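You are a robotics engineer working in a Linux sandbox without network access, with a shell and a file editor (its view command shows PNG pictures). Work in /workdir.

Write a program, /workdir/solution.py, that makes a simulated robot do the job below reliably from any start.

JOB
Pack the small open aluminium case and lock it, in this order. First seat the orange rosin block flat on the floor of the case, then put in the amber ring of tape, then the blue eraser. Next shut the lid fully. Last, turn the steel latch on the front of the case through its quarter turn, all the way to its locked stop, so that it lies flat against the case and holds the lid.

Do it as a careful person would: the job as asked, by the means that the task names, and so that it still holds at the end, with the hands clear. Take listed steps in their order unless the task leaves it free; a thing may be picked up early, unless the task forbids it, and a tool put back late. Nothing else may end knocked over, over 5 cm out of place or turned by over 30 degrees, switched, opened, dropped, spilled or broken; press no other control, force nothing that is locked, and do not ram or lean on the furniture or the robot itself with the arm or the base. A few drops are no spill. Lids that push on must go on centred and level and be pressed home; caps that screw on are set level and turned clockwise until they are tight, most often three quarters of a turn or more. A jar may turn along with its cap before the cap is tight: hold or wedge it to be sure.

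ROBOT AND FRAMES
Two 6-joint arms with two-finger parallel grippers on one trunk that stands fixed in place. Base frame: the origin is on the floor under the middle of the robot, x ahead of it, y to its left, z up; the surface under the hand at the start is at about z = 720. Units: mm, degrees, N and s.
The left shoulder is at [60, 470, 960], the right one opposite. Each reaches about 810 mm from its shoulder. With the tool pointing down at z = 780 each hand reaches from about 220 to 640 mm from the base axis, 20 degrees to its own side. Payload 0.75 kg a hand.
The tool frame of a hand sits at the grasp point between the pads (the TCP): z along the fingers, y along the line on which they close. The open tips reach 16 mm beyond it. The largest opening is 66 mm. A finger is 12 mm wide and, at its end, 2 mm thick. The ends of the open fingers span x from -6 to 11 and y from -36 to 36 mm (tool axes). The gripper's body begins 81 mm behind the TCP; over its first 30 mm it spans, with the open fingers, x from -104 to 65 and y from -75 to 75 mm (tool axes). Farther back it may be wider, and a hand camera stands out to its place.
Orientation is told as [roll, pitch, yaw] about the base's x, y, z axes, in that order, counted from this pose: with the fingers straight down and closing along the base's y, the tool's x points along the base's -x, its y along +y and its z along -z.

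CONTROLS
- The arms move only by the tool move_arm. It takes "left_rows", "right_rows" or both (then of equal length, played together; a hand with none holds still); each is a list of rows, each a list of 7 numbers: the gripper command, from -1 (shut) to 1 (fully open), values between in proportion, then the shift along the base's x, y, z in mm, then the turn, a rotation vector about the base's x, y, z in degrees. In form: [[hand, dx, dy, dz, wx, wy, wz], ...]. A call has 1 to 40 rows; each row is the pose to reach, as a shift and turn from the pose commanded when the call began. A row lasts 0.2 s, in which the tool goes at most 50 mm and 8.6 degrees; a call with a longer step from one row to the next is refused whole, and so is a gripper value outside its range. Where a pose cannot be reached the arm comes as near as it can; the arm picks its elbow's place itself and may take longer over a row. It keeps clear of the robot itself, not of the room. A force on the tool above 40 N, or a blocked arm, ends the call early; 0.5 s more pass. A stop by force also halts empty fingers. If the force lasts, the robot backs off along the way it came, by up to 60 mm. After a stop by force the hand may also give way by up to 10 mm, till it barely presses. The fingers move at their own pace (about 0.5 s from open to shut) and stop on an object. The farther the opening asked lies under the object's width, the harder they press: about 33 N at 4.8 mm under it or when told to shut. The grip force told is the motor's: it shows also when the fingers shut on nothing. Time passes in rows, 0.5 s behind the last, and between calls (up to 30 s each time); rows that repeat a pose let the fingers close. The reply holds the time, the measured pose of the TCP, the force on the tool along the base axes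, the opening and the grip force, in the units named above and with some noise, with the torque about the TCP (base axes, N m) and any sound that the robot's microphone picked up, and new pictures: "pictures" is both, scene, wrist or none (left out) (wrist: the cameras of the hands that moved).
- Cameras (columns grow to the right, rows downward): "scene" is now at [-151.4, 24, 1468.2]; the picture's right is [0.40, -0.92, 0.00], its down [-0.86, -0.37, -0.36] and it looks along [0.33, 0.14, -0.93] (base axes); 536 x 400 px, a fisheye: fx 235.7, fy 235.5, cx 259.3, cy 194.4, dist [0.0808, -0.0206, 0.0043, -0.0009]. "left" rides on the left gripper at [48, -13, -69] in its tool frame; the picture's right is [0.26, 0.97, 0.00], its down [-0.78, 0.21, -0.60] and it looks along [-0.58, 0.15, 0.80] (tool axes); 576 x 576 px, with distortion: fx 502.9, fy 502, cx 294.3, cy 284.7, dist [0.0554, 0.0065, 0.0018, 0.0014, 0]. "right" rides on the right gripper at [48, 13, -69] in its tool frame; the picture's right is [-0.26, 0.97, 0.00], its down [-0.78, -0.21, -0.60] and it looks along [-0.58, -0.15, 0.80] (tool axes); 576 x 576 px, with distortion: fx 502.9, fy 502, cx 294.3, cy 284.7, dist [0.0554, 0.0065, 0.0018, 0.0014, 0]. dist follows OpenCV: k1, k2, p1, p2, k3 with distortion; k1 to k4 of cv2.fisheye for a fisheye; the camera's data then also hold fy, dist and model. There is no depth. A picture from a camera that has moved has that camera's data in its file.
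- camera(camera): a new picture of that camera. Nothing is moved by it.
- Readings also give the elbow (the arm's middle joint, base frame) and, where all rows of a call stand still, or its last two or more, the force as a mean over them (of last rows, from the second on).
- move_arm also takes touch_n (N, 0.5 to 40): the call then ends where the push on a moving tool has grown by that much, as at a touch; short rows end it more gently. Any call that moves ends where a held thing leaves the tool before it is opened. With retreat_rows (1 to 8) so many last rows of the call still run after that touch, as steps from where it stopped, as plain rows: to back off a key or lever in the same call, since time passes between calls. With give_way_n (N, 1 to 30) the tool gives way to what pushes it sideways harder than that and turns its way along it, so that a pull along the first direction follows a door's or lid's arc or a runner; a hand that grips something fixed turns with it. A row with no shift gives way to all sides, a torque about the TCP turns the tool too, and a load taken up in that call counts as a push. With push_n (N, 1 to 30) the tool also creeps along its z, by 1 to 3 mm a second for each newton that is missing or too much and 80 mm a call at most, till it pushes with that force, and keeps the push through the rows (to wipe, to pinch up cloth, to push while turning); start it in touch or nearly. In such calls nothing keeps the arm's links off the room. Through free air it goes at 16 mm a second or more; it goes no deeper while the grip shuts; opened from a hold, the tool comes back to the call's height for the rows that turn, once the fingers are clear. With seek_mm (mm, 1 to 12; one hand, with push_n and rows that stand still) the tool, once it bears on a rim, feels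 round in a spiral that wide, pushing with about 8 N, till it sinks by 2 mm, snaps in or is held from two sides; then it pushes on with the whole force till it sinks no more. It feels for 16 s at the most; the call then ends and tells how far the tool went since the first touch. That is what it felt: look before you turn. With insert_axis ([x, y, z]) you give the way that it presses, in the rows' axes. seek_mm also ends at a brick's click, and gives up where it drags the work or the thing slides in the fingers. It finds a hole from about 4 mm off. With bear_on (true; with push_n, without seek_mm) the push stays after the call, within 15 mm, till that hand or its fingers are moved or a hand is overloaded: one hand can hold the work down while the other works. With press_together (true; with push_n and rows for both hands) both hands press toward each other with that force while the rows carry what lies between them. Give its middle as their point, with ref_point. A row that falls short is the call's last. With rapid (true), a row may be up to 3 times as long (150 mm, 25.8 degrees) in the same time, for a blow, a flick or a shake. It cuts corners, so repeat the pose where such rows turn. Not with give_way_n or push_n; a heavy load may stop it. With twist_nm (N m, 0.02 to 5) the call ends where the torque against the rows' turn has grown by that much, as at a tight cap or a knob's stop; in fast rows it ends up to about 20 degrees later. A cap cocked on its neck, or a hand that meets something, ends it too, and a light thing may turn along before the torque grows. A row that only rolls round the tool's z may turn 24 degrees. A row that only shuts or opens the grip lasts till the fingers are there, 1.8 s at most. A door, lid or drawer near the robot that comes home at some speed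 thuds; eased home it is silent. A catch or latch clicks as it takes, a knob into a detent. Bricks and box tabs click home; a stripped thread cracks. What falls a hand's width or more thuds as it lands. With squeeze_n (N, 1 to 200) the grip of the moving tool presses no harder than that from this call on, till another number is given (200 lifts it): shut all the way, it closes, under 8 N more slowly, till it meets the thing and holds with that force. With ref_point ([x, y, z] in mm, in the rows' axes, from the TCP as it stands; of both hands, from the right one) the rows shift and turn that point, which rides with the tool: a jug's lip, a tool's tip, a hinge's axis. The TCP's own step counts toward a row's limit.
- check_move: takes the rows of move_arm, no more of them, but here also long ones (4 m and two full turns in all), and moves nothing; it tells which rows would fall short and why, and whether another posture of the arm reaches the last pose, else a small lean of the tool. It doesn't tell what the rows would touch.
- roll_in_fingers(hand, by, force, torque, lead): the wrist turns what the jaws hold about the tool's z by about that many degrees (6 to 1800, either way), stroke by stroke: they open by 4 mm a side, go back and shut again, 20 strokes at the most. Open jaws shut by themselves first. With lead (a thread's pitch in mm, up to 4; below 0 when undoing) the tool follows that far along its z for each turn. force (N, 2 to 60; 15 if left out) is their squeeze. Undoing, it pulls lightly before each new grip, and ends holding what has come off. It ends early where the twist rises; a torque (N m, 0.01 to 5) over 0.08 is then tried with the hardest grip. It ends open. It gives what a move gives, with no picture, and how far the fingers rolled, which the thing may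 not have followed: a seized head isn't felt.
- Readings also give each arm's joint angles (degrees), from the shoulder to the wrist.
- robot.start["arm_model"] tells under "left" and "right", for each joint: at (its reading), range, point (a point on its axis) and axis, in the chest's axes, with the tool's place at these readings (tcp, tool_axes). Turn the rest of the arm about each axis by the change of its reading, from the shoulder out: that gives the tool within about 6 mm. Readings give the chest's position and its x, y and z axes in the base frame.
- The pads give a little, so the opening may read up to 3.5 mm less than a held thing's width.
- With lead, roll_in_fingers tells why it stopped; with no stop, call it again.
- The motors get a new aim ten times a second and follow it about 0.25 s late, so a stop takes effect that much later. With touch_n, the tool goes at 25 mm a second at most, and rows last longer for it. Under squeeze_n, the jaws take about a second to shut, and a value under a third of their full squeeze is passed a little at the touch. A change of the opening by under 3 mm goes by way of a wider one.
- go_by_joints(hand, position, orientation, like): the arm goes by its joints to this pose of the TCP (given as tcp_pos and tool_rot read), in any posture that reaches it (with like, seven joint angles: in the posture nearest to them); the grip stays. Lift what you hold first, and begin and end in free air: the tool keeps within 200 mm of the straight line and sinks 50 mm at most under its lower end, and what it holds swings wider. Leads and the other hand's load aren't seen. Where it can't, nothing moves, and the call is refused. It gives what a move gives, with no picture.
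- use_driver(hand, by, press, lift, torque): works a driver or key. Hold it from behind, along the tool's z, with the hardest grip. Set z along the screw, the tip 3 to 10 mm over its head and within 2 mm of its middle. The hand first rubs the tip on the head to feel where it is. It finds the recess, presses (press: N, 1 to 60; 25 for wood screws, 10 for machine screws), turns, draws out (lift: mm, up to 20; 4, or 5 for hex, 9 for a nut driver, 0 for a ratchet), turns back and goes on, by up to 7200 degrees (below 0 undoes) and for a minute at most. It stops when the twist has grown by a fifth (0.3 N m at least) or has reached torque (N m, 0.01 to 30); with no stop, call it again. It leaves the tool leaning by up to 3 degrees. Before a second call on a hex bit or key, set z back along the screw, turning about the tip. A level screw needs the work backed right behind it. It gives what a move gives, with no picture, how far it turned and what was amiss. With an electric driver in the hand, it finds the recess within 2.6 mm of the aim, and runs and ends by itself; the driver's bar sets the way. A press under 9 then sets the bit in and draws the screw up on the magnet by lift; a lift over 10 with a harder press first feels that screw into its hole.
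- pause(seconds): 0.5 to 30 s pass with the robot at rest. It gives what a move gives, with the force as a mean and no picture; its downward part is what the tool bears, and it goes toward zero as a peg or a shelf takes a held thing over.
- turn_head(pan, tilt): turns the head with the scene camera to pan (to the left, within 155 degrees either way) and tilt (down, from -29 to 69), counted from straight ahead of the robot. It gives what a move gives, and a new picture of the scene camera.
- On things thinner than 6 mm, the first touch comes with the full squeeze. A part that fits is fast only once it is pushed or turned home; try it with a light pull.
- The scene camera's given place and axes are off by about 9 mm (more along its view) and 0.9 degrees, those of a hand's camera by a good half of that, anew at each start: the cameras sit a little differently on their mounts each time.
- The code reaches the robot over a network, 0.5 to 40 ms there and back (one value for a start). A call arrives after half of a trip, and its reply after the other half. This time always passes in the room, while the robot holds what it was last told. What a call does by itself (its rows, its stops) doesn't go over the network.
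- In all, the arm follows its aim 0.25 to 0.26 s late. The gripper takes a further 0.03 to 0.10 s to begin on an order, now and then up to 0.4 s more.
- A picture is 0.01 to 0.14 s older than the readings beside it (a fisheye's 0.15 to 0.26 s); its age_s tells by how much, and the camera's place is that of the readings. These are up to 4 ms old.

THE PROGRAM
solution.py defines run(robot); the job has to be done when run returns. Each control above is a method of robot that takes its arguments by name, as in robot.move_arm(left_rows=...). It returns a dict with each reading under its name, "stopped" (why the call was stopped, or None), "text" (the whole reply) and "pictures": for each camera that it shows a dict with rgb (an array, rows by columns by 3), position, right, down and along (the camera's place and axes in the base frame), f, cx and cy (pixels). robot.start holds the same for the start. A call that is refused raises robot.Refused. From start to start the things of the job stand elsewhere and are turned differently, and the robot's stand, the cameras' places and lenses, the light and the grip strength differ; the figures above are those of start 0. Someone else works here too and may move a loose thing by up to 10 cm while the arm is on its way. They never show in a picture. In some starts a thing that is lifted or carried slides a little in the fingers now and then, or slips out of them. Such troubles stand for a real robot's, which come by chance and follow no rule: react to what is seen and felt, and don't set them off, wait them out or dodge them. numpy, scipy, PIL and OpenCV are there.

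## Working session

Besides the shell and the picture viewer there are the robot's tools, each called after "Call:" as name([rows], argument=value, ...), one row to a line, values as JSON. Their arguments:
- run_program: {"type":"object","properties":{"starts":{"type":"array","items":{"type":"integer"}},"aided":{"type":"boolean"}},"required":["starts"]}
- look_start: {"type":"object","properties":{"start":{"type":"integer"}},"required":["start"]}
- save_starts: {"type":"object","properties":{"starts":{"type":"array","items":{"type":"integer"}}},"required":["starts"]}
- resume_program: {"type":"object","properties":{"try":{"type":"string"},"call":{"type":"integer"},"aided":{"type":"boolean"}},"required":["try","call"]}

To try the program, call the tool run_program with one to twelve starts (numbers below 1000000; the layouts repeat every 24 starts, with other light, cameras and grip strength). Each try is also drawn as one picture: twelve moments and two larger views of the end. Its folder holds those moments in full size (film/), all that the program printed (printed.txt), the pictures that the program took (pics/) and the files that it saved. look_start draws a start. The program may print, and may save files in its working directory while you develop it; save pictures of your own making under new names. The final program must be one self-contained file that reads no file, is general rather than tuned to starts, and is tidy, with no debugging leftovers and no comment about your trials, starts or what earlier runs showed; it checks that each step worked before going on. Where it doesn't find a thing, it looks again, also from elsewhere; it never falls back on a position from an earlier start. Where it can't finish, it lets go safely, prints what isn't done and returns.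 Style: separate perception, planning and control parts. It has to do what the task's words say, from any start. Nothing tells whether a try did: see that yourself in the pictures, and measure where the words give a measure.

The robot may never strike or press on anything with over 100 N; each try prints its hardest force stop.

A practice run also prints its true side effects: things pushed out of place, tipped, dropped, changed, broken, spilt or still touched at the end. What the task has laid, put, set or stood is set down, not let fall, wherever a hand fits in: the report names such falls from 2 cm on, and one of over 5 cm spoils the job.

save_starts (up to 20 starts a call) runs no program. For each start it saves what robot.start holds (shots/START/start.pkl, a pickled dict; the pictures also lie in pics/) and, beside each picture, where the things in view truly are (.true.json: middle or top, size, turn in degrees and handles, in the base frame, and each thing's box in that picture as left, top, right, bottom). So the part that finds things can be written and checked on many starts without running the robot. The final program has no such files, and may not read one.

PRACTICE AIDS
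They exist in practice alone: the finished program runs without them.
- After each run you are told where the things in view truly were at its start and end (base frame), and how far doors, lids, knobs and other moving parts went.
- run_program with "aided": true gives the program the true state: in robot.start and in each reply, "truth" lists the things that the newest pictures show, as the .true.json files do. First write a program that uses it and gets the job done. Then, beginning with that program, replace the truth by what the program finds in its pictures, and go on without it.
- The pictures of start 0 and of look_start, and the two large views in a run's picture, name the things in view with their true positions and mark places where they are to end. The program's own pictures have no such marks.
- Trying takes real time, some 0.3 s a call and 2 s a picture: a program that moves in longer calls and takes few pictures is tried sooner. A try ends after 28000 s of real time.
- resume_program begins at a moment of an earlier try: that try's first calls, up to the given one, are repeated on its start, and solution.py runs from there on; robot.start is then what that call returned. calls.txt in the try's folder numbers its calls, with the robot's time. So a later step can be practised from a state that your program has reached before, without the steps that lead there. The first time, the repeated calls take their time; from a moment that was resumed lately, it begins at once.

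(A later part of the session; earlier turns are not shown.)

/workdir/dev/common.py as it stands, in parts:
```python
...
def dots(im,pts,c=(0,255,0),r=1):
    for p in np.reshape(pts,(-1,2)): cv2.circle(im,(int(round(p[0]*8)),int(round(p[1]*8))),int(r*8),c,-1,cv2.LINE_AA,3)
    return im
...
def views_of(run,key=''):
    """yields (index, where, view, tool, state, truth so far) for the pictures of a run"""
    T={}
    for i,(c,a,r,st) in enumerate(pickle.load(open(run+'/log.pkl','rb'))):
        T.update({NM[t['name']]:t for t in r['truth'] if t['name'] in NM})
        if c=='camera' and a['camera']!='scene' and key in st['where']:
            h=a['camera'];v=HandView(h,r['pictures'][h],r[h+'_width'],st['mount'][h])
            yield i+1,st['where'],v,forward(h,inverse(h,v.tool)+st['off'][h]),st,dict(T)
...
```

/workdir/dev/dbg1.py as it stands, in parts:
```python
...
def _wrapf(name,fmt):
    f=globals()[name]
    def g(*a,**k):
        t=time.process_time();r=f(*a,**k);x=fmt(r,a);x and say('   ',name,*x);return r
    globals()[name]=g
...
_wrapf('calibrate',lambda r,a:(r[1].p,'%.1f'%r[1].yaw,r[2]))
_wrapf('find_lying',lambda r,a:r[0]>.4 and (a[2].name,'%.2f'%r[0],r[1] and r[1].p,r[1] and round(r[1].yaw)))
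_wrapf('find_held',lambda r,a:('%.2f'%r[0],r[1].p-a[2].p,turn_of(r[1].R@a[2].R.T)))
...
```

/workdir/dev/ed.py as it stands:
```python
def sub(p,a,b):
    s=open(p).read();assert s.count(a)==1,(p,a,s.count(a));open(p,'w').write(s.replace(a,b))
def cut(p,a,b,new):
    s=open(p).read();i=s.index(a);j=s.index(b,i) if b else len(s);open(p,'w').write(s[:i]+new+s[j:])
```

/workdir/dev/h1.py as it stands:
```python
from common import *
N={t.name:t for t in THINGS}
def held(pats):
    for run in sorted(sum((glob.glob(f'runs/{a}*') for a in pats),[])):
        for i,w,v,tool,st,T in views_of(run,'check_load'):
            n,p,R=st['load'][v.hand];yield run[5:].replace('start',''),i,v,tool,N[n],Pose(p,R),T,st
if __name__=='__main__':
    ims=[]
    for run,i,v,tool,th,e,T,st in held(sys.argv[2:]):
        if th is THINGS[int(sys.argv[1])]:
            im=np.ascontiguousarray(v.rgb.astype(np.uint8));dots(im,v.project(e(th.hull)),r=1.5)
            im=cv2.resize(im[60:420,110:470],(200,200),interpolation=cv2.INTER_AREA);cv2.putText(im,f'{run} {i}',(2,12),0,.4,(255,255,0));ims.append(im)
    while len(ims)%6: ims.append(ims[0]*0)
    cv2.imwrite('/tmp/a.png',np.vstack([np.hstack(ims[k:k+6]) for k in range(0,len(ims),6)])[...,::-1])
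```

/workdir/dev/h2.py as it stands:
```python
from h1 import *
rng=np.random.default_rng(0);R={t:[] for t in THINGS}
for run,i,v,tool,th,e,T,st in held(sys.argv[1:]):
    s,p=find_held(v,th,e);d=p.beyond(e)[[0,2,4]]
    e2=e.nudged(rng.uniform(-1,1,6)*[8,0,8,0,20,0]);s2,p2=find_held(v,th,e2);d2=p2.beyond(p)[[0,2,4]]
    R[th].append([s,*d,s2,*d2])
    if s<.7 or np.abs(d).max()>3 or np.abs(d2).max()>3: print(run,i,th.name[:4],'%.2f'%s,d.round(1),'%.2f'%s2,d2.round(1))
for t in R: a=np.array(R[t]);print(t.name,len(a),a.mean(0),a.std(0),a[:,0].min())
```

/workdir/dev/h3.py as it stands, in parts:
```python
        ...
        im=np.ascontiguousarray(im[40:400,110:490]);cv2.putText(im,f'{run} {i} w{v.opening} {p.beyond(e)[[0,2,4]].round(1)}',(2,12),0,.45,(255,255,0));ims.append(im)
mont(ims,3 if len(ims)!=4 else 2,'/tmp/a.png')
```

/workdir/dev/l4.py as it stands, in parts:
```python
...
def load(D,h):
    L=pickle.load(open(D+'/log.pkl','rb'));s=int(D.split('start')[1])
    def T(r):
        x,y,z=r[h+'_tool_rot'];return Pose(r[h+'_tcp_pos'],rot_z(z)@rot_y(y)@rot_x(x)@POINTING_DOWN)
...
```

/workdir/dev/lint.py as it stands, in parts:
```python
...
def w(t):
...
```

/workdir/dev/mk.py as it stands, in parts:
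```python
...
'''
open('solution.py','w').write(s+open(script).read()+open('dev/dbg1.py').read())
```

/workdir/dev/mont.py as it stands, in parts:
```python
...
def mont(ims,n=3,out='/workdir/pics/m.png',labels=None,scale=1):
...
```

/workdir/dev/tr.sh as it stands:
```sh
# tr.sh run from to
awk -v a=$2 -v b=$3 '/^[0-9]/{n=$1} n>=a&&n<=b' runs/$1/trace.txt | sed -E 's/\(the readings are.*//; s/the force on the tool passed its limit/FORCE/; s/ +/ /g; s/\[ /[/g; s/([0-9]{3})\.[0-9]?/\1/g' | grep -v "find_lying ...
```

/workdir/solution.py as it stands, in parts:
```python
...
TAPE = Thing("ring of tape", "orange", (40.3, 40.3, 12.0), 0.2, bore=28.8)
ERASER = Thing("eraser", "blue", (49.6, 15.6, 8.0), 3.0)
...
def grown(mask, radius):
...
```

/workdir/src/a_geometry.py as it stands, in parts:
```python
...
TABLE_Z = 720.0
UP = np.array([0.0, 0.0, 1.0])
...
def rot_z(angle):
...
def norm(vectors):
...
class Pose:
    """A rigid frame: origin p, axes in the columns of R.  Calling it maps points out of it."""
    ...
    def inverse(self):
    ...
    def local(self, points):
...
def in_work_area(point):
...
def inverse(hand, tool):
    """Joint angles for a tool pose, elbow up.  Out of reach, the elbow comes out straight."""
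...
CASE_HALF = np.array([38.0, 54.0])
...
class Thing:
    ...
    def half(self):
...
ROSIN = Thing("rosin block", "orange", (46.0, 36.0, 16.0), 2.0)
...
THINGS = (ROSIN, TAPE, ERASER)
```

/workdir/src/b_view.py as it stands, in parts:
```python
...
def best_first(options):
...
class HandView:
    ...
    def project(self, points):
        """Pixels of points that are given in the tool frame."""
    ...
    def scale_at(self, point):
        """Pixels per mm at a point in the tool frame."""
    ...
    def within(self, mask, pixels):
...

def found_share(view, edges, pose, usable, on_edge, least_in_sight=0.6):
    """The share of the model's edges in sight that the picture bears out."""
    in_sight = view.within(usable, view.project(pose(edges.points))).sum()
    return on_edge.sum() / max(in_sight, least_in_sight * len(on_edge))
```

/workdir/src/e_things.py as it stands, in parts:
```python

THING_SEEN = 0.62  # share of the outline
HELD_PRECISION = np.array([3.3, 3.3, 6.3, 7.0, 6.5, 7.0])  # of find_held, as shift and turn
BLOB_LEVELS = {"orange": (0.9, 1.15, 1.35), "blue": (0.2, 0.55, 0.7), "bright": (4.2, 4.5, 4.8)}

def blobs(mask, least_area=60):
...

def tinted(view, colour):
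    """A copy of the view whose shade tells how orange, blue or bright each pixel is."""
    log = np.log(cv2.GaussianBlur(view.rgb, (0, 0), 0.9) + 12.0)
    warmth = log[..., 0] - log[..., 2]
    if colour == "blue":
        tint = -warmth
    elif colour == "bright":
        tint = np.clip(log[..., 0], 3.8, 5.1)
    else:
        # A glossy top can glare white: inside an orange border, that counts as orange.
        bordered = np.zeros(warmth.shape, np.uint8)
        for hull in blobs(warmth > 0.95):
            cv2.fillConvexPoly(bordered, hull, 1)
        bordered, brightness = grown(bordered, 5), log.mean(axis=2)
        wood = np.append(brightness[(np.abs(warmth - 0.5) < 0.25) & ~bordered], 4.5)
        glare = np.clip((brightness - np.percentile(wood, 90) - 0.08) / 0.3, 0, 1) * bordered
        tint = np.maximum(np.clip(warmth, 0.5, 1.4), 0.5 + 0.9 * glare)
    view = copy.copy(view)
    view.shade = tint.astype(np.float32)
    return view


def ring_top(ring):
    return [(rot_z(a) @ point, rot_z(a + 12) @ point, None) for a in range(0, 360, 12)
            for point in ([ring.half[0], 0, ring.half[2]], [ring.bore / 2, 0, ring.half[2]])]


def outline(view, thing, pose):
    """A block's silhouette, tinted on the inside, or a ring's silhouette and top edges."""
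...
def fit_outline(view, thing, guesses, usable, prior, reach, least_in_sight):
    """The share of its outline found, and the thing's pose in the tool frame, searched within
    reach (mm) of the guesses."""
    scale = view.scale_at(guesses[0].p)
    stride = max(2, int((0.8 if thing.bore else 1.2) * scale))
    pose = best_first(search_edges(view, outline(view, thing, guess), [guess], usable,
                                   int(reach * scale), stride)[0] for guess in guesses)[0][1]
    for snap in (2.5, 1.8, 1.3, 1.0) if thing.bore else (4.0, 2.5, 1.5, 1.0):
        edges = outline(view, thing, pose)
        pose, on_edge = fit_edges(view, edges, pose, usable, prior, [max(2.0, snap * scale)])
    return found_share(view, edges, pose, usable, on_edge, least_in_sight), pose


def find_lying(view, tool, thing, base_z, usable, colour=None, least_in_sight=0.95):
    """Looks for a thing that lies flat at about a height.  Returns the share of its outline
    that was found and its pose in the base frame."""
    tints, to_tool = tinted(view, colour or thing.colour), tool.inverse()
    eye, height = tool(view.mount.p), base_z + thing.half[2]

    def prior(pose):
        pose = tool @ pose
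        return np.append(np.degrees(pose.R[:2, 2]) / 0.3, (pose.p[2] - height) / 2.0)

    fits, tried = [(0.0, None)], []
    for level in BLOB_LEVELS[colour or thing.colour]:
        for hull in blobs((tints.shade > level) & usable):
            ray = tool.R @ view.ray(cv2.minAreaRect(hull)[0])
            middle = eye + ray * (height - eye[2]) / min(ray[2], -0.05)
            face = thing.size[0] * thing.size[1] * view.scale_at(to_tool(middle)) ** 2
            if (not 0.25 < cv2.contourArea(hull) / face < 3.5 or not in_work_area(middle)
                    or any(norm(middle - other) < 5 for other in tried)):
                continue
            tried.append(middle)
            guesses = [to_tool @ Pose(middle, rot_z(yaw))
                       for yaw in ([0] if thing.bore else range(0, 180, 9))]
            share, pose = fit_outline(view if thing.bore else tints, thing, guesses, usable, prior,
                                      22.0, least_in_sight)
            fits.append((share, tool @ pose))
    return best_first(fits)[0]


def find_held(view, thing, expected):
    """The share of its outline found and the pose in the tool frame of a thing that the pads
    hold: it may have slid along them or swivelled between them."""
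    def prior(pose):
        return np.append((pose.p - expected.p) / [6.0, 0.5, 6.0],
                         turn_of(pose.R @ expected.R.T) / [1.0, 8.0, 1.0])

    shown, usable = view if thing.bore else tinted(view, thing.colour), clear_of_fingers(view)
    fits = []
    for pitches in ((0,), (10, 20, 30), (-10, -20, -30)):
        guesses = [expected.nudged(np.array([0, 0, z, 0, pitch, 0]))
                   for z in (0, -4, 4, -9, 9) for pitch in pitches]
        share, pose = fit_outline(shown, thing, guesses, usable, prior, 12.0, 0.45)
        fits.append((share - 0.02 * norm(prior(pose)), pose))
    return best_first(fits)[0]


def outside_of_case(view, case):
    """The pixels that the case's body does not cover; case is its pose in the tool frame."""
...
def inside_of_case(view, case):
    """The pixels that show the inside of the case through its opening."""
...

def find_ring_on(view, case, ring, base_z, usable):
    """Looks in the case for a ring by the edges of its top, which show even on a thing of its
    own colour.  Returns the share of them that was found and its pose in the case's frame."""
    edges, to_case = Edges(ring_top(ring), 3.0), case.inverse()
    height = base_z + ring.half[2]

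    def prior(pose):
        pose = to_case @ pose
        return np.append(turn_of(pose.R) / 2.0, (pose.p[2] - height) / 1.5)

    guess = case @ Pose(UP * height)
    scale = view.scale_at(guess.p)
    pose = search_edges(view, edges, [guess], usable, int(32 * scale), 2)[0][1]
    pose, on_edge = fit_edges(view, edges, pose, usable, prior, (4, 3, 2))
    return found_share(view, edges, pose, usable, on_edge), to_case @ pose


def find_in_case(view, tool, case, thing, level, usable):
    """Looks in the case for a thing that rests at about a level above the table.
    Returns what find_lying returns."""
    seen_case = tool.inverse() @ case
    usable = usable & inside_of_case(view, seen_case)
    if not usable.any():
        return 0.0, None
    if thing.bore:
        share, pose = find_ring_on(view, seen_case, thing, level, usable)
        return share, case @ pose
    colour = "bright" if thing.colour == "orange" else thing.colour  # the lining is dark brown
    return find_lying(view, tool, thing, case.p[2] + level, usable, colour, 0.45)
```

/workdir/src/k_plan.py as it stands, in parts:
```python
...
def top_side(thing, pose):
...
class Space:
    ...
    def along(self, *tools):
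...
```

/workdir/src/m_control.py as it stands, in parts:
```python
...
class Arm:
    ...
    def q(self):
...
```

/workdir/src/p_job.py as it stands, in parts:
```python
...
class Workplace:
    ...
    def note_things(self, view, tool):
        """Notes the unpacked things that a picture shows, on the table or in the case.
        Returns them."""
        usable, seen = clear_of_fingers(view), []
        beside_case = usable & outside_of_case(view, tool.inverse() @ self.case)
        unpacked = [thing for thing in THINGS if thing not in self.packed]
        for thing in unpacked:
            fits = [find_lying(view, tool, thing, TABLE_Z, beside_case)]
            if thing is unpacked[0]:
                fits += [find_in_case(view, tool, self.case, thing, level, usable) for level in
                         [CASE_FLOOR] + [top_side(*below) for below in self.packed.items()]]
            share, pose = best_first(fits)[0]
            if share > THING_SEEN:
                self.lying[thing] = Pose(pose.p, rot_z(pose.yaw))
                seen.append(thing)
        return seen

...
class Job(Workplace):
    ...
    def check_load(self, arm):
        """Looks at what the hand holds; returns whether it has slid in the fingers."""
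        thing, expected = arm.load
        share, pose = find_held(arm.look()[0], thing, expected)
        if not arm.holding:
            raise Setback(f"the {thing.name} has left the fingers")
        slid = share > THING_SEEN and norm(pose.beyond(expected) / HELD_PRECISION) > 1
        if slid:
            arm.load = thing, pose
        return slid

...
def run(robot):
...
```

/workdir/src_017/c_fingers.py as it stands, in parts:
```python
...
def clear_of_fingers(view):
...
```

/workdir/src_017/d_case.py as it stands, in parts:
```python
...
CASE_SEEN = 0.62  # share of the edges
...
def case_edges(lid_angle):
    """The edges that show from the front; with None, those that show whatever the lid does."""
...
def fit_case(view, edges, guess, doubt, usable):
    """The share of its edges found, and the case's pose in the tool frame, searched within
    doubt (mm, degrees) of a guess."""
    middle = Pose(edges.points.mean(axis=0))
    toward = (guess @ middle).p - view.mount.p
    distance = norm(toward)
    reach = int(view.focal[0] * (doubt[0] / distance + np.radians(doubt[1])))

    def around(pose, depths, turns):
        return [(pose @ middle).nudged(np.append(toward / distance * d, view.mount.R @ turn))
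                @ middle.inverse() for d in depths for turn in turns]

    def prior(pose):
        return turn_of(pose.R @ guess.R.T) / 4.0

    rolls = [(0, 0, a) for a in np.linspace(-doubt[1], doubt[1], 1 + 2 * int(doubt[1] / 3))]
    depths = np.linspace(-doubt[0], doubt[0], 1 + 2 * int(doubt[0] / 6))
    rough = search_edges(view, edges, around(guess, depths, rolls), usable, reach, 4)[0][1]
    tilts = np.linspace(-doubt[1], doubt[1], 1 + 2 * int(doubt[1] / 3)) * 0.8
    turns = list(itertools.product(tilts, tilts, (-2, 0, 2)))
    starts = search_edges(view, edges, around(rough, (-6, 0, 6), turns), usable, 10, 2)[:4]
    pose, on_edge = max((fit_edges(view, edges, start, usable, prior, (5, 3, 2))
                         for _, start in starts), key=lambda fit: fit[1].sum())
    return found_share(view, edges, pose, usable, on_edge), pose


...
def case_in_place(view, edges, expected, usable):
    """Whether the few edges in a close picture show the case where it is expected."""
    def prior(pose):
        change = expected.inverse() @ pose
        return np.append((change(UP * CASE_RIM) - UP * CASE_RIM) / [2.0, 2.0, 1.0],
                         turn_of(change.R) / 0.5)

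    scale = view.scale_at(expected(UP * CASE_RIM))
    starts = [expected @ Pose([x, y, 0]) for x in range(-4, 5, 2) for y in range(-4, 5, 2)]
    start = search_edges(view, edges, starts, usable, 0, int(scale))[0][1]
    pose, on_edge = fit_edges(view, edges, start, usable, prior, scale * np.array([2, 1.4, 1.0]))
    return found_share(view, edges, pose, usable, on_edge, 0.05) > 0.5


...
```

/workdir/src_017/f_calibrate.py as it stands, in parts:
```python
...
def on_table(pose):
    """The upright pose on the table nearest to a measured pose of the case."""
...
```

```bash
cd /workdir; cat >> dev/sm.py <<'EOF'
    F=[(int(m[2]),int(m[1]),l.split()[0]) for l in L for m in [re.search(r' q(\d+) F(\d+)',l)] if m]
    print('      Fmax',sorted(F)[::-1][:3],'qmin',min(F,key=lambda x:x[1]))
EOF
python3 dev/sm.py 018; bash dev/tr.sh 018_start17 25 110 | grep -v "park\|fit_case\|measure_lid"
```

```text
018_13 mnt 71 72 96 | case 76 cal 1.3 | held 0.79 2.7 4.3 4.1 | take 1.4 low 3.5 | in 87 62/66  64 | latch -1 tc | rosin ('731', 't0') case 470,0,0 471,-2,-2 474,-3,-2
      SETBACK the rosin block is no longer where it was
      Fmax [(28, 63, '122'), (27, 65, '46'), (27, 63, '94')] qmin (9, 48, '59')
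018_17 mnt 86 79 79 | case 69 cal 2.7 | held 0.84 1.4 3.0 1.5 | take 2.3 low 1.9 | in 96 66  74 | latch -1 tc | rosin ('731', 't0') case 520,0,0 522,-4,-2 524,-4,-2
      SETBACK the eraser is no longer where it was
      Fmax [(29, 39, '43'), (28, 56, '73'), (25, 69, '19')] qmin (11, 37, '51')
018_22 mnt 88 68 68 | case 85 cal 1.5 | held 0.8 2.2 4.1 2.6 | take 1.9 low 5.6 | in 63 77  63 | latch -1 tc | rosin ('731', 't0') case 420,50,0 420,51,0 421,50,0 425,45,-3 427,45,-3
      SETBACK the ring of tape is no longer where it was
      Fmax [(25, 61, '68'), (24, 65, '61'), (24, 64, '54')] qmin (7, 48, '44')
25 PIC l
 find_lying rosin block 0.64 [566 -61.7 731 ] 169
 find_in_case 0.64 [566 -61.7 731 ]
 find_lying ring of tape 0.73 [289 -26.2 725] -17
27 72s r survey/travel/go to [257 -98.3 924] miss [0.2 -0. 0. ] w 66.1 q83 F18
28 PIC r
 find_lying rosin block 0.85 [415 -220 726] 163
 find_lying ring of tape 0.60 [289 -24. 725] 1
30 79s l survey/travel/go to [274 107 940 ] miss [-0.8 -0.4 -0.5] w 66.2 q80 F19
31 PIC l
 find_lying eraser 0.66 [482 235 723] 49
 plan_pick ('right', 'lean 26', 54.0) True
33 90s r close_in/travel/go to [383 -210 774] miss [-0.9 0.9 0.3] w 66.1 q116 F13
34 PIC r
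 find_lying rosin block 0.97 [414 -222 728] 164
36 93s r close_in to [403 -219 743] miss [-0.1 -0.3 -0.1] w 54.1 q115 F13
37 PIC r
 find_lying rosin block 0.98 [413 -222 728] 164
38 96s r take to [413 -222 728] miss [-0.1 -0. -0.3] w 54.1 q113 F13
41 100s r take to [413 -222 760] miss [-0.8 -0.7 -1.9] w 34.9 q114 F13
42 PIC r rosin=415,-221,758 y-106 t0;
 find_held 1.00 [-0.3 -0. -0.5] [0.2 -0.1 -0.2]
43 109s r set_in_case/bring_over_seat/travel/go to [523 10.1 798] miss [-3.3 -3.4 -5.8] w 34.9 q39 F29
44 111s r set_in_case/bring_over_seat to [523 10.1 792] miss [-2. -1.7 -4.7] w 34.9 q38 F22
45 PIC r rosin=521,8,788 y-76 t9;
 find_held 0.84 [0.2 0.4 -1.3] [-0.2 0.8 0. ]
 case_in_place True
46 113s r set_in_case/lower to [523 10.1 770] miss [0.3 -1.9 -3.5] w 34.9 q38 F20
47 115s r set_in_case/lower to [523 10.1 756] miss [0.6 0.4 -0.4] w 34.9 q39 F5
48 117s r set_in_case/lower to [523 10.1 743] miss [0.2 -0. 0. ] w 34.9 q39 F4
49 119s r set_in_case/lower to [523 10.1 729] miss [1.1 1.7 5.3] w 34.9 q38 F17
51 123s r let_go to [523 11. 785 ] miss [0.1 2.6 1.2] w 42.1 q37 F11
53 129s r locate/view_case/travel/go to [415 -22.9 848] miss [0.9 -0.7 -6.9] w 66.0 q61 F14
54 PIC r rosin=523,12,731 y-76 t0;
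 find_lying rosin block 0.96 [523 13.2 730] 14
 find_in_case 0.96 [523 13.2 730]
 plan_pick ('right', 'lean 26', 58.3) True
55 136s r close_in/travel/go to [288 -59.7 774 ] miss [0. 0.5 1.2] w 66.0 q112 F16
56 PIC r
 find_lying ring of tape 0.89 [288 -25.3 724] 6
58 140s r close_in to [287 -36.4 740] miss [0.8 -0.8 2.1] w 58.0 q107 F13
59 PIC r
 find_lying ring of tape 0.85 [288 -25.3 725 ] 3
60 143s r take to [288 -25.3 725] miss [1. -0.3 1.5] w 58.0 q104 F13
63 148s r take to [288 -25.3 757] miss [1.3 -0.1 -0.2] w 38.8 q104 F9
64 PIC r tape=290,-25,757 y-25 t0;
 find_held 0.87 [0.4 0. -1.3] [-0.4 1.2 0.2]
65 155s r set_in_case/bring_over_seat/travel/go to [524 13.8 797] miss [1.1 0.5 1.2] w 38.8 q55 F5
66 156s r set_in_case/bring_over_seat to [524 13.8 791] miss [0.4 1. 1.8] w 38.8 q55 F8
67 PIC r tape=524,15,792 y-91 t10;
 find_held 0.84 [1.1 0.2 -2.3] [-0.5 1.3 0.2]
 case_in_place True
68 158s r set_in_case/lower to [524 13.8 785] miss [-0.5 0.1 1.4] w 38.8 q56 F7
69 160s r set_in_case/lower to [524 13.8 771] miss [-0.4 -0. 0.7] w 38.8 q56 F8
70 162s r set_in_case/lower to [524 13.8 758] miss [-1.1 -0. 0. ] w 38.8 q56 F5
71 165s r set_in_case/lower to [524 13.8 744] miss [0.9 0.8 4.8] w 39.1 q56 F14
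73 168s r let_go to [524 13.2 785 ] miss [1.5 3.2 2.9] w 45.8 q56 F28
75 174s r locate/view_case/travel/go to [415 -22. 848] miss [-0.6 -1.9 -7. ] w 66.0 q61 F11
76 PIC r rosin=523,13,731 y-75 t0; tape=524,14,745 y-91 t0;
 find_in_case 0.66 [524 15.2 744]
 plan_pick ('left', 'lean 32', 33.6) True
78 184s l close_in/travel/go to [457 206 769] miss [0.3 0.1 -1.2] w 66.2 q88 F16
79 PIC l eraser=510,163,724 y-124 t0;
SETBACK the eraser is no longer where it was
80 189s l locate/survey/travel/go to [274 242 940 ] miss [0.4 0.8 0.4] w 66.2 q106 F16
81 PIC l
 find_lying eraser 0.62 [509 165 723] 55
 plan_pick ('left', 'lean 32', 33.6) True
82 195s l close_in/travel/go to [486 134 769 ] miss [-1.8 1.4 -3.6] w 66.2 q56 F13
83 PIC l
 find_lying eraser 0.98 [508 165 724 ] 56
85 198s l close_in to [501 154 739] miss [-0.4 -0. -0. ] w 33.9 q58 F6
86 PIC l
 find_lying eraser 0.98 [507 165 724] 56
87 200s l take to [507 165 725] miss [-0.4 0.4 -0.8] w 33.9 q58 F8
90 205s l take to [507 165 757] miss [-1. 2.3 -4.8] w 15.0 q60 F11
91 PIC l eraser=508,166,752 y-124 t1;
 find_held 0.95 [-0.3 0.1 0. ] [-0.1 -0.7 -0.2]
92 210s l set_in_case/bring_over_seat/travel/go to [521 15.2 791] miss [-0.5 0. 0.6] w 15.0 q58 F8
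93 212s l set_in_case/bring_over_seat to [521 15.2 785] miss [-0. 1.4 -0.3] w 15.0 q59 F5
94 PIC l eraser=523,16,785 y173 t3;
 find_held 0.95 [1.4 -0.3 -3. ] [-0. 1.5 0.2]
 case_in_place True
95 214s l set_in_case/lower to [521 15.2 777] miss [-1.5 1.8 -2. ] w 15.0 q59 F10
96 215s l set_in_case/lower to [521 15.2 764] miss [0.7 1.8 -0.1] w 15.0 q59 F5
97 217s l set_in_case/lower to [521 15.2 750] miss [1.5 0.5 5.2] w 15.0 q59 F11
98 219s l let_go to [523 15.6 759] miss [1. -0.4 0.2] w 15.0 q59 F11
100 222s l let_go to [524 15.6 785 ] miss [0.5 -0.6 0.2] w 20.1 q58 F9
102 227s l locate/view_case/travel/go to [435 60. 865 ] miss [0.7 -0.5 0. ] w 65.5 q68 F24
103 PIC l rosin=524,13,731 y-75 t0; tape=525,13,745 y-91 t0; eraser=525,14,755 y173 t0;
 find_in_case 0.45 [531 10.8 742]
 find_lying eraser 0.74 [524 15.2 755] 174
 find_in_case 0.74 [524 15.2 755]
104 235s l shut_lid/lead_lid_down/travel/go to [588 94.9 830] miss [1.6 0.8 1.1] w 65.5 q66 F17
106 238s l shut_lid/lead_lid_down to [588 69.9 830] miss [-0.5 -0.2 -0.5] w 53.4 q62 F24
107 243s l shut_lid/lead_lid_down to [588 44.9 830] miss [-0.1 -0.2 0.8] w 53.4 q57 F7
109 252s l shut_lid/lead_lid_down to [513 32.2 814] miss [1.8 0.7 0.8] w 53.4 q80 F18
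110 255s l shut_lid/lead_lid_down to [504 30.5 803] miss [-0.7 0.1 -2.1] w 53.5 q82 F7
```

```bash
cd /workdir && cat > dev/h4.py <<'EOF'
from common import *
from multiprocessing import Pool
def one(run):
    out=[];L=pickle.load(open(run+'/log.pkl','rb'))
    for i,w,v,tool,st,T in views_of(run):
        if not('survey' in w or 'aim' in w): continue
        case=Pose(*st['case']);us=clear_of_fingers(v)&outside_of_case(v,tool.inverse()@case)
        for th,n in zip(THINGS,('rosin','tape','eraser')):
            if th.name in st['packed']: continue
            s,p=find_lying(v,tool,th,720,us)
            t=T.get(n);vis=t and v.within(us,v.project(tool.local(Pose(t['centre'],rot_z(t['yaw']+90*(th is ROSIN)))(th.hull)))).mean()
            d=99 if p is None or t is None else norm(p.p-t['centre'])
            out.append((run[5:],i,'survey' in w,n,s,vis or 0,d))
    return out
if __name__=='__main__':
    R=sum(Pool().map(one,sorted(sum((glob.glob(f'runs/{a}*') for a in sys.argv[1:]),[]))),[])
    for n in('rosin','tape','eraser'):
        for sv in(1,0):
            r=[x for x in R if x[3]==n and x[2]==sv];g=sorted((round(x[4],2),x[0].replace('start',''),x[1]) for x in r if x[5]>.95);b=sorted((round(x[4],2),x[0].replace('start',''),x[1],round(x[6])) for x in r if x[6]>10)[::-1]
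            f=lambda l:'  '.join('%s %s:%s'%x[:3]+''.join(' d%d'%y for y in x[3:]) for x in l)
            print(n,sv,len(g),'med',g[len(g)//2][0],'low',f(g[:5]),'| false',f(b[:3]))
EOF
time OMP_NUM_THREADS=1 python3 dev/h4.py 014 017 018
```

```text
rosin 1 20 med 0.85 low 0.0 017_13:38  0.15 017_2:24  0.64 017_23:29  0.67 014_1:26  0.74 017_13:25 | false 0.26 017_22:27 d279  0.25 014_8:33 d11  0.23 017_22:89 d117
rosin 0 25 med 0.92 low 0.77 017_13:47  0.83 014_8:39  0.83 017_13:44  0.84 017_22:39  0.86 014_3:39 | false 0.97 018_22:34 d11  0.95 018_22:37 d10  0.0 018_13:40 d99
tape 1 41 med 0.79 low 0.71 014_3:27  0.72 018_13:30  0.73 017_2:30  0.73 018_17:25  0.74 017_2:24 | false 0.28 017_5:26 d292  0.28 014_8:30 d129  0.28 014_1:30 d141
tape 0 35 med 0.89 low 0.72 014_1:39  0.75 014_1:36  0.75 014_8:36  0.77 014_8:39  0.79 017_2:94 | false 0.28 017_10:34 d246  0.26 017_22:39 d286  0.26 014_3:39 d226
eraser 1 43 med 0.81 low 0.6 017_13:182  0.6 017_13:195  0.62 018_17:81  0.63 017_13:177  0.65 017_13:41 | false 0.65 017_23:94 d636  0.61 014_4:37 d436  0.6 017_13:195 d12
eraser 0 45 med 0.97 low 0.49 018_17:56  0.55 017_13:179  0.59 014_1:39  0.62 017_13:201  0.63 014_1:36 | false 0.78 018_13:36 d11  0.63 014_1:36 d10  0.62 017_13:201 d292
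real	1m3.736s
user	2m3.252s
sys	0m1.817s
```

```bash
cd /workdir && cat > dev/h5.py <<'EOF'
from common import *
N={t.name:t for t in THINGS};ims=[]
for run in sorted(sum((glob.glob(f'runs/{a}*') for a in sys.argv[2:]),[])):
    o=[]
    for i,w,v,tool,st,T in views_of(run,'locate/view_case'):
        us=clear_of_fingers(v);s,c=fit_case(v,case_edges(100),tool.inverse()@Pose(*st['case']),(12,3),us)
        if s<CASE_SEEN: continue
        case=on_table(tool@c);th=[t for t in THINGS if t.name not in st['packed']][0]
        s,p=best_first(find_in_case(v,tool,case,th,l,us) for l in [3]+[top_side(N[n],Pose(*x)) for n,x in st['packed'].items()])[0]
        o.append('%s %.2f'%(th.name[:2],s))
        if s<float(sys.argv[1]):
            im=np.ascontiguousarray((255*(v.rgb/255)**.7).astype(np.uint8))
            if p is not None: q=tool.inverse()@p;dots(im,v.project(q(outline(v,th,q).points)),r=.8)
            x,y=v.project(c(UP*25)).astype(int);im=cv2.resize(im[y-100:y+100,x-100:x+100],(300,300));cv2.putText(im,f'{run[5:]} {i} {s:.2f}',(2,12),0,.45,(255,255,0));ims.append(im)
    print(run[5:],*o)
ims and mont(ims[:12],4,'/tmp/a.png')
EOF
python3 dev/h5.py 0.7 014 017 018
```

```text
014_start1 ro 0.88 ro 0.92 ri 0.87 er 0.75
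014_start3 ro 0.95 ri 0.75 er 0.74
014_start4 ro 0.72 ri 0.80 er 0.73
014_start8 ro 0.94 ro 0.69 ri 0.78 er 0.67
017_start10 ro 0.93 ro 0.69 ri 0.83 er 0.74
017_start13 ro 0.65 ro 0.51 ri 0.67
017_start2 ro 0.65 ro 0.67 ri 0.71 er 0.64
017_start22 ro 0.98 ro 0.87 ri 0.55 er 0.52 er 0.54 er 0.56
017_start23 ro 0.50 ro 0.93 ri 0.66 er 0.80
017_start5 ro 0.96 ro 0.95 ri 0.81 er 0.69
017_start6 ro 0.84 ro 0.56 ri 0.74 er 0.78
018_start13 ro 0.57 ro 0.53 ro 0.87 ri 0.62 ri 0.66 er 0.64
018_start17 ro 0.96 ri 0.66 er 0.74
018_start22 ro 0.63 ri 0.26 ri 0.23 ri 0.77 er 0.63
```

View /tmp/a.png

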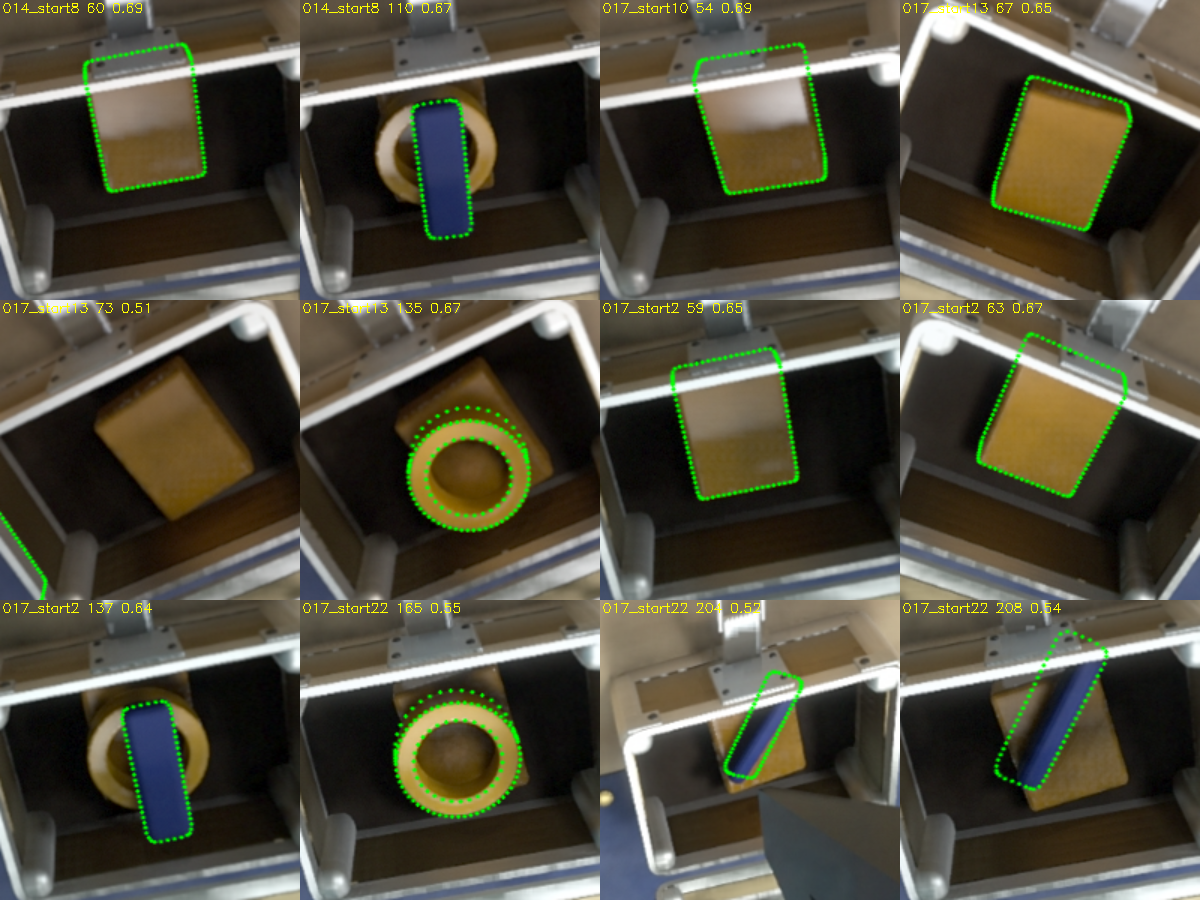

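```bash
cd /workdir && cat > /tmp/e9.py <<'EOF'
exec(open('dev/ed.py').read())
p='src/e_things.py'
sub(p,'''prior, [max(2.0, snap * scale)])
    return found_share(view, edges, pose, usable, on_edge, least_in_sight), pose
''','''prior, [max(3.2, snap * scale)])
    lengthwise = np.abs(edges.along[:, 0]) > 0.7
    return min(found_share(view, pose(edges.points[part]), usable, on_edge[part], least_in_sight)
               for part in (lengthwise, ~lengthwise)), pose


def fit_lying(view, tool, thing, middle, usable, reach, least_in_sight):
    """Fits a thing that lies flat, within reach (mm) of a point.  Returns the share of its
    outline that was found and its pose in the base frame."""
    def prior(pose):
        pose = tool @ pose
        return np.append(np.degrees(pose.R[:2, 2]) / 0.5, (pose.p[2] - middle[2]) / 2.0)

    guesses = [tool.inverse() @ Pose(middle, rot_z(yaw))
               for yaw in ([0] if thing.bore else range(0, 180, 9))]
    share, pose = fit_outline(view, thing, guesses, usable, prior, reach, least_in_sight)
    return share, tool @ pose
''')
cut(p,'def find_lying(','def find_held','''def find_on_table(view, tool, thing, usable):
    """Tries each patch of the thing's colour and size; returns what fit_lying returns."""
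    tints, eye, height = tinted(view, thing.colour), tool(view.mount.p), TABLE_Z + thing.half[2]
    fits, tried = [(0.0, None)], []
    for level in BLOB_LEVELS[thing.colour]:
        for hull in blobs((tints.shade > level) & usable):
            ray = tool.R @ view.ray(cv2.minAreaRect(hull)[0])
            middle = eye + ray * (height - eye[2]) / min(ray[2], -0.05)
            face = thing.size[0] * thing.size[1] * view.scale_at(tool.local(middle)) ** 2
            if (0.25 < cv2.contourArea(hull) / face < 3.5 and in_work_area(middle)
                    and all(norm(middle - other) > 5 for other in tried)):
                tried.append(middle)
                fits.append(fit_lying(view if thing.bore else tints, tool, thing, middle, usable,
                                      22.0, 0.9))
    return best_first(fits)[0]


''')
cut(p,'def find_ring_on(',None,'''def find_in_case(view, tool, case, thing, level, usable):
    """Looks in the case for a thing that rests at about a level above the table.
    Returns what fit_lying returns."""
    usable = usable & inside_of_case(view, tool.inverse() @ case)
    if not usable.any():
        return 0.0, None
    if not thing.bore:  # against the dark brown lining, orange shows by its brightness
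        view = tinted(view, "bright" if thing.colour == "orange" else thing.colour)
    share, pose = fit_lying(view, tool, thing, case(UP * (level + thing.half[2])), usable, 36, 0.35)
    inside = (np.abs(case.local(pose(thing.hull))[:, :2]) < CASE_HALF + 1).all()
    return share * inside, pose
''')
sub(p,', "bright": (4.2, 4.5, 4.8)}','}')
sub(p,'np.clip(log[..., 0], 3.8, 5.1)','np.clip(log[..., 0], 3.6, 5.1)')
p='src/b_view.py'
cut(p,'def found_share(',None,'''def found_share(view, points, usable, on_edge, least_in_sight=0.6):
    """The share of the edge points in sight that the picture bears out."""
    in_sight = view.within(usable, view.project(points)).sum()
    return on_edge.sum() / max(in_sight, least_in_sight * len(points), 1)
''')
p='src/d_case.py'
sub(p,'found_share(view, edges, pose, usable, on_edge), pose','found_share(view, pose(edges.points), usable, on_edge), pose')
sub(p,'found_share(view, edges, pose, usable, on_edge, 0.05)','found_share(view, pose(edges.points), usable, on_edge, 0.05)')
sub('src/p_job.py','find_lying(view, tool, thing, TABLE_Z, beside_case)','find_on_table(view, tool, thing, beside_case)')
sub('dev/h4.py','find_lying(v,tool,th,720,us)','find_on_table(v,tool,th,us)')
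sub('dev/h4.py','if x[6]>10','if x[6]>14')
sub('dev/dbg1.py',"_wrapf('find_lying'","_wrapf('find_on_table'")
EOF
python3 /tmp/e9.py; sed -i 's/find_lying/find_on_table/' dev/tr.sh; python3 dev/lint.py; OMP_NUM_THREADS=1 python3 dev/h4.py 014 017 018;  python3 dev/h5.py 0.72 014 017 018
```

```text
unused __call__
unused __matmul__
rosin 1 20 med 0.91 low 0.0 017_13:38  0.15 017_2:24  0.62 017_23:29  0.64 017_10:29  0.67 014_1:26 | false 0.32 017_22:63 d110  0.28 017_22:27 d280  0.27 017_23:85 d185
rosin 0 25 med 0.9 low 0.63 017_13:47  0.74 017_22:39  0.8 017_22:36  0.81 014_8:39  0.82 014_3:36 | false 0.0 018_13:40 d99  0.0 018_13:36 d99
tape 1 41 med 0.88 low 0.77 014_3:27  0.82 017_10:26  0.82 017_10:56  0.83 017_2:24  0.83 017_2:67 | false 0.34 017_5:26 d291  0.31 017_22:30 d275  0.3 014_1:30 d141
tape 0 35 med 0.87 low 0.76 014_1:39  0.79 017_23:114  0.8 017_23:111  0.82 017_2:94  0.82 018_17:59 | false 0.27 017_10:34 d246  0.22 017_10:31 d253  0.21 017_22:36 d287
eraser 1 43 med 0.91 low 0.53 017_13:195  0.58 017_13:177  0.6 017_13:182  0.6 018_17:31  0.68 017_13:41 | false 0.5 017_22:110 d624  0.49 017_22:101 d200  0.49 017_22:87 d201
eraser 0 45 med 0.93 low 0.26 017_13:201  0.49 017_13:179  0.62 018_17:56  0.74 014_1:39  0.81 014_8:36 | false 0.74 014_1:39 d15  0.49 017_13:179 d359  0.4 018_22:73 d419
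014_start1 ro 0.99 ro 0.99 ri 0.84 er 0.89
014_start3 ro 0.97 ri 0.84 er 0.85
014_start4 ro 0.91 ri 0.88 er 0.83
014_start8 ro 0.98 ro 0.93 ri 0.86 er 0.77
017_start10 ro 0.95 ro 0.85 ri 0.87 er 0.81
017_start13 ro 0.77 ro 0.61 ri 0.78
017_start2 ro 0.92 ro 0.73 ri 0.89 er 0.77
017_start22 ro 0.99 ro 0.97 ri 0.80 er 0.57 er 0.54 er 0.54
017_start23 ro 0.49 ro 0.99 ri 0.83 er 0.87
017_start5 ro 0.99 ro 0.99 ri 0.88 er 0.81
017_start6 ro 0.95 ro 0.95 ri 0.86 er 0.87
018_start13 ro 0.05 ro 0.04 ro 0.98 ri 0.78 ri 0.84 er 0.76
018_start17 ro 0.98 ri 0.86 er 0.81
018_start22 ro 0.64 ri 0.29 ri 0.29 ri 0.87 er 0.78
```

View /tmp/a.png

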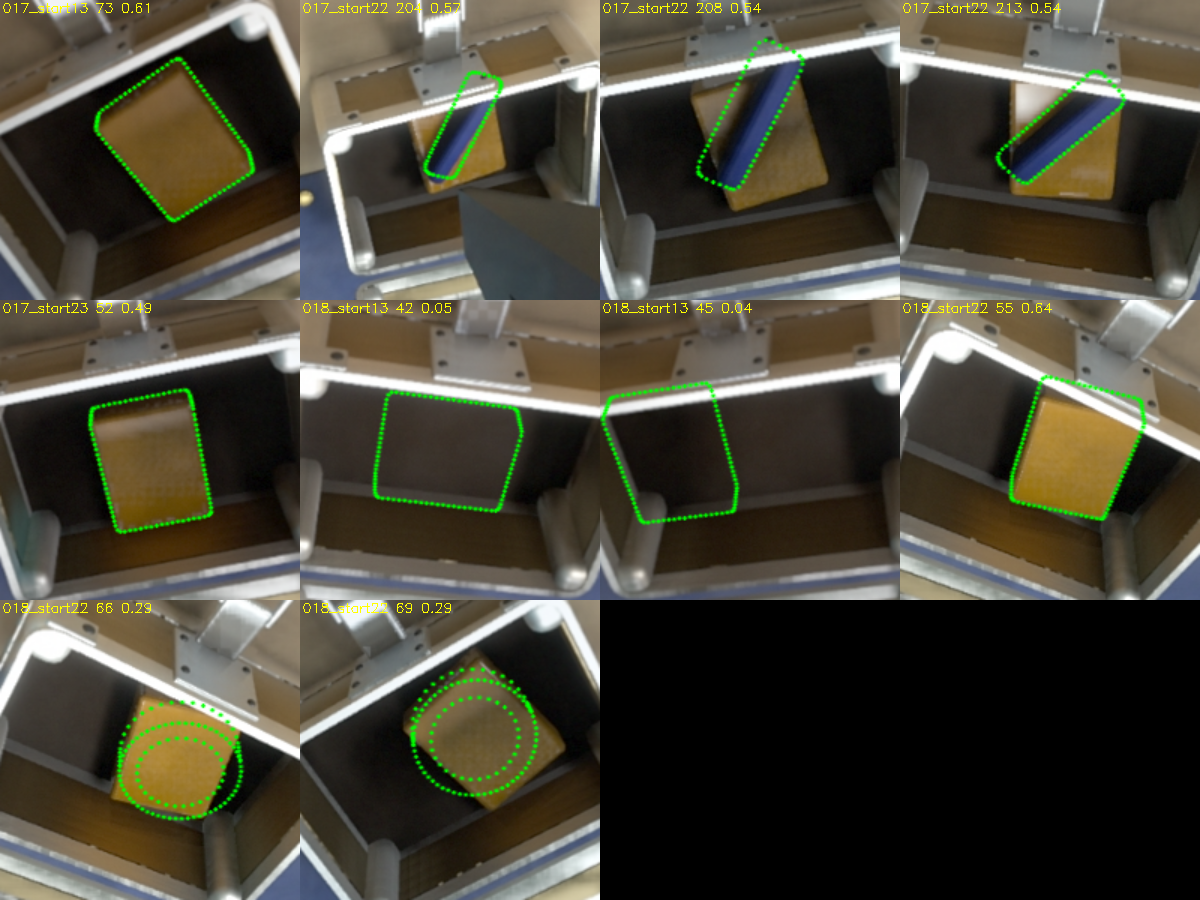

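```bash
cd /workdir && cat > dev/h6.py <<'EOF'
from common import *
ims=[]
for a in sys.argv[1:]:
    r,k,n=a.split(':');th=THINGS['rte'.index(n)];nm=('rosin','tape','eraser')['rte'.index(n)]
    for i,w,v,tool,st,T in views_of('runs/'+r.replace('_','_start')):
        if i==int(k):
            us=clear_of_fingers(v)&outside_of_case(v,tool.inverse()@Pose(*st['case']));s,p=find_on_table(v,tool,th,us)
            im=np.ascontiguousarray(v.rgb.astype(np.uint8))
            if p is not None: q=tool.inverse()@p;dots(im,v.project(q(outline(v,th,q).points)),r=.7)
            c=tool.local(T[nm]['centre']);h=int(45*v.scale_at(c));x,y=np.clip(v.project(c).astype(int),h,576-h);im=cv2.resize(im[y-h:y+h,x-h:x+h],(240,240));cv2.putText(im,f'{a} {s:.2f}',(2,12),0,.45,(255,255,0));ims.append(im)
mont(ims,4,'/tmp/a.png')
EOF
python3 dev/h6.py 017_13:38:r 017_2:24:r 017_23:29:r 017_13:47:r 017_13:177:e 018_17:31:e 017_13:201:e 017_22:110:e
```

```text
(no output)
```

View /tmp/a.png

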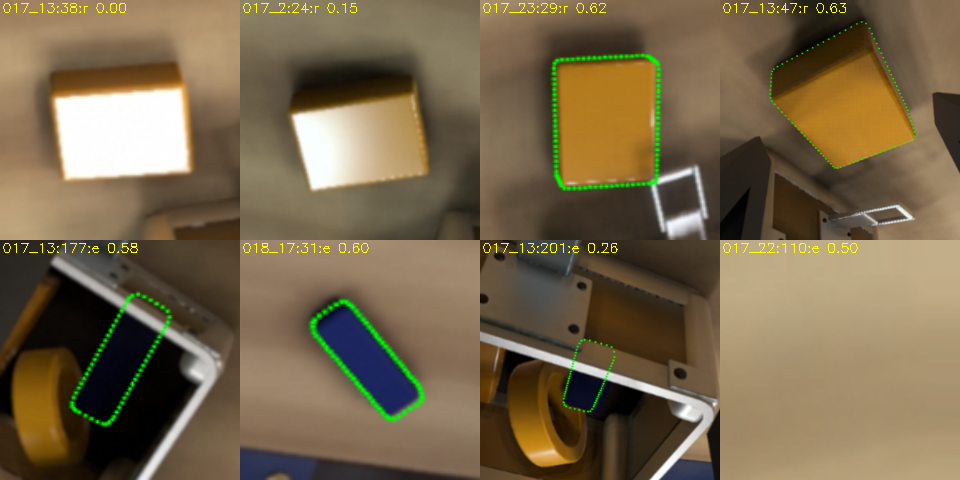

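```bash
cd /workdir && cat > /tmp/e10.py <<'EOF'
exec(open('dev/ed.py').read())
p='src/e_things.py'
cut(p,'def tinted(','def ring_top','''def glare_on_orange(warmth, brightness):
    """How much each pixel glares (0 to 1) in broad patches that adjoin something orange."""
    orange = np.zeros(warmth.shape, np.uint8)
    for hull in blobs(warmth > 0.95):
        cv2.fillConvexPoly(orange, hull, 1)
    orange = grown(orange, 5)
    wood = np.append(brightness[(np.abs(warmth - 0.5) < 0.25) & ~orange], 4.5)
    glare = np.clip((brightness - np.percentile(wood, 90) - 0.08) / 0.3, 0, 1)
    _, patches = cv2.connectedComponents(grown(~grown(glare < 0.4, 6), 9).astype(np.uint8))
    return glare * (orange | np.isin(patches, patches[orange & (patches > 0)]))


def tinted(view, colour):
    """A copy of the view whose shade tells how orange, blue or bright each pixel is."""
    log = np.log(cv2.GaussianBlur(view.rgb, (0, 0), 0.9) + 12.0)
    warmth = log[..., 0] - log[..., 2]
    if colour == "blue":
        tint = -warmth
    elif colour == "bright":
        tint = np.clip(log[..., 0], 3.6, 5.1)
    else:
        glare = glare_on_orange(warmth, log.mean(axis=2))
        tint = np.maximum(np.clip(warmth, 0.5, 1.4), 0.5 + 0.9 * glare)
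    view = copy.copy(view)
    view.shade = tint.astype(np.float32)
    return view


''')
sub(p,'THING_SEEN = 0.62  #','THING_SEEN = {ROSIN: 0.48, TAPE: 0.56, ERASER: 0.56}  #')
p='src/p_job.py'
sub(p,'if share > THING_SEEN:','if share > THING_SEEN[thing]:')
sub(p,'slid = share > THING_SEEN and','slid = share > 0.6 and')
EOF
python3 /tmp/e10.py; OMP_NUM_THREADS=1 python3 dev/h4.py 014 017 018 | head -4; python3 dev/h2.py 014 017 018 | tail -3;  cat src/*.py dev/dbg1.py > solution.py
```

```text
rosin 1 20 med 0.91 low 0.62 017_23:29  0.64 017_10:29  0.81 014_1:26  0.82 018_13:27  0.83 017_13:38 | false 0.32 017_22:63 d110  0.28 017_22:27 d280  0.27 017_23:85 d185
rosin 0 25 med 0.9 low 0.63 017_13:47  0.78 014_3:36  0.8 017_22:36  0.81 014_8:39  0.83 017_13:44 | false 0.0 018_13:40 d99  0.0 018_13:36 d99
tape 1 41 med 0.88 low 0.77 014_3:27  0.82 017_10:26  0.82 017_10:56  0.83 017_2:24  0.83 017_2:67 | false 0.34 017_5:26 d291  0.31 017_22:30 d275  0.3 014_1:30 d141
tape 0 35 med 0.87 low 0.77 014_1:39  0.79 017_23:114  0.8 017_2:94  0.8 017_23:111  0.83 014_8:39 | false 0.27 017_10:34 d246  0.22 017_10:31 d253  0.21 017_22:36 d287
rosin block 29 [ 0.8  -0.02 -0.16  1.13  0.77  0.13  0.02 -1.08] [0.13 1.8  1.66 4.05 0.14 0.86 0.53 3.95] 0.45227501576963863
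ring of tape 32 [ 0.81  0.65 -0.82  0.56  0.76  0.03  0.2  -0.64] [0.04 0.6  1.39 2.84 0.1  0.2  0.76 4.41] 0.7456431694435582
eraser 28 [ 0.9   0.65 -1.92  0.76  0.87  0.01 -0.03  0.04] [0.06 0.85 1.52 1.19 0.06 0.1  0.22 0.22] 0.774025459784384
```

```bash
cd /workdir && sed -i 's/^for run,i,v,tool,th,e,T,st in held(sys.argv\[1:\]):/for run,i,v,tool,th,e,T,st in held(sys.argv[2:]):\n    if "rte"[THINGS.index(th)] not in sys.argv[1]: continue/; s/^for t in R: a=/for t in [t for t in R if R[t]]: a=/' dev/h2.py; python3 dev/h2.py r 014 017 018; sed -i 's/grown(~grown(glare < 0.4, 6), 9)/grown(~grown(glare < 0.4, 60), 9)/' src/e_things.py;  python3 dev/h2.py r 014 017 018; sed -i 's/grown(~grown(glare < 0.4, 60), 9)/grown(~grown(glare < 0.4, 6), 9)/' src/e_things.py
```

```text
014_8 44 rosi 0.53 [-3.4 -3.1 18.6] 0.52 [-0.1  0.1 -0.1]
017_10 42 rosi 0.67 [ 0.5 -1.   0.8] 0.63 [-0.2  0.8 -1.5]
017_13 52 rosi 0.81 [-4.5  1.6 -0.8] 0.81 [-0.  -0.  -0.1]
017_13 55 rosi 0.82 [ 2.3  2.6 11. ] 0.82 [ 0. -0.  0.]
017_2 49 rosi 0.56 [-6.7  6.4  5.1] 0.45 [  6.6  -4.2 -12.2]
017_23 43 rosi 0.78 [0.1 0.7 1.8] 0.47 [ -0.9  -1.9 -11.6]
018_17 42 rosi 0.68 [-0.3 -0.5 -0.2] 0.65 [-0.  0. -0.]
018_17 45 rosi 0.45 [ 0.2 -1.3  0.8] 0.33 [-0.  -0.  -0.1]
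rosin block 29 [ 0.8  -0.02 -0.16  1.13  0.76  0.19 -0.2  -0.8 ] [0.13 1.8  1.66 4.05 0.15 1.22 0.84 3.05] 0.45227501576963863
014_8 44 rosi 0.53 [-3.4 -3.1 18.6] 0.52 [-0.1  0.1 -0.1]
017_10 42 rosi 0.67 [ 0.5 -1.   0.8] 0.63 [-0.2  0.8 -1.5]
017_13 52 rosi 0.81 [-4.5  1.6 -0.8] 0.81 [-0.  -0.  -0.1]
017_13 55 rosi 0.82 [ 2.3  2.6 11. ] 0.82 [ 0. -0.  0.]
017_2 49 rosi 0.54 [-2.6 -3.3 16.2] 0.52 [  2.5   5.5 -23.3]
017_23 43 rosi 0.69 [-0.2  0.2 -0.6] 0.71 [-9.   2.5 15.6]
018_17 42 rosi 0.68 [-0.3 -0.5 -0.2] 0.65 [-0.  0. -0.]
018_17 45 rosi 0.45 [ 0.2 -1.3  0.8] 0.33 [-0.  -0.  -0.1]
rosin block 29 [ 0.8   0.1  -0.56  1.24  0.77 -0.23  0.28 -0.22] [0.12 1.38 1.21 4.95 0.13 1.72 1.1  5.21] 0.45227501576963863
```

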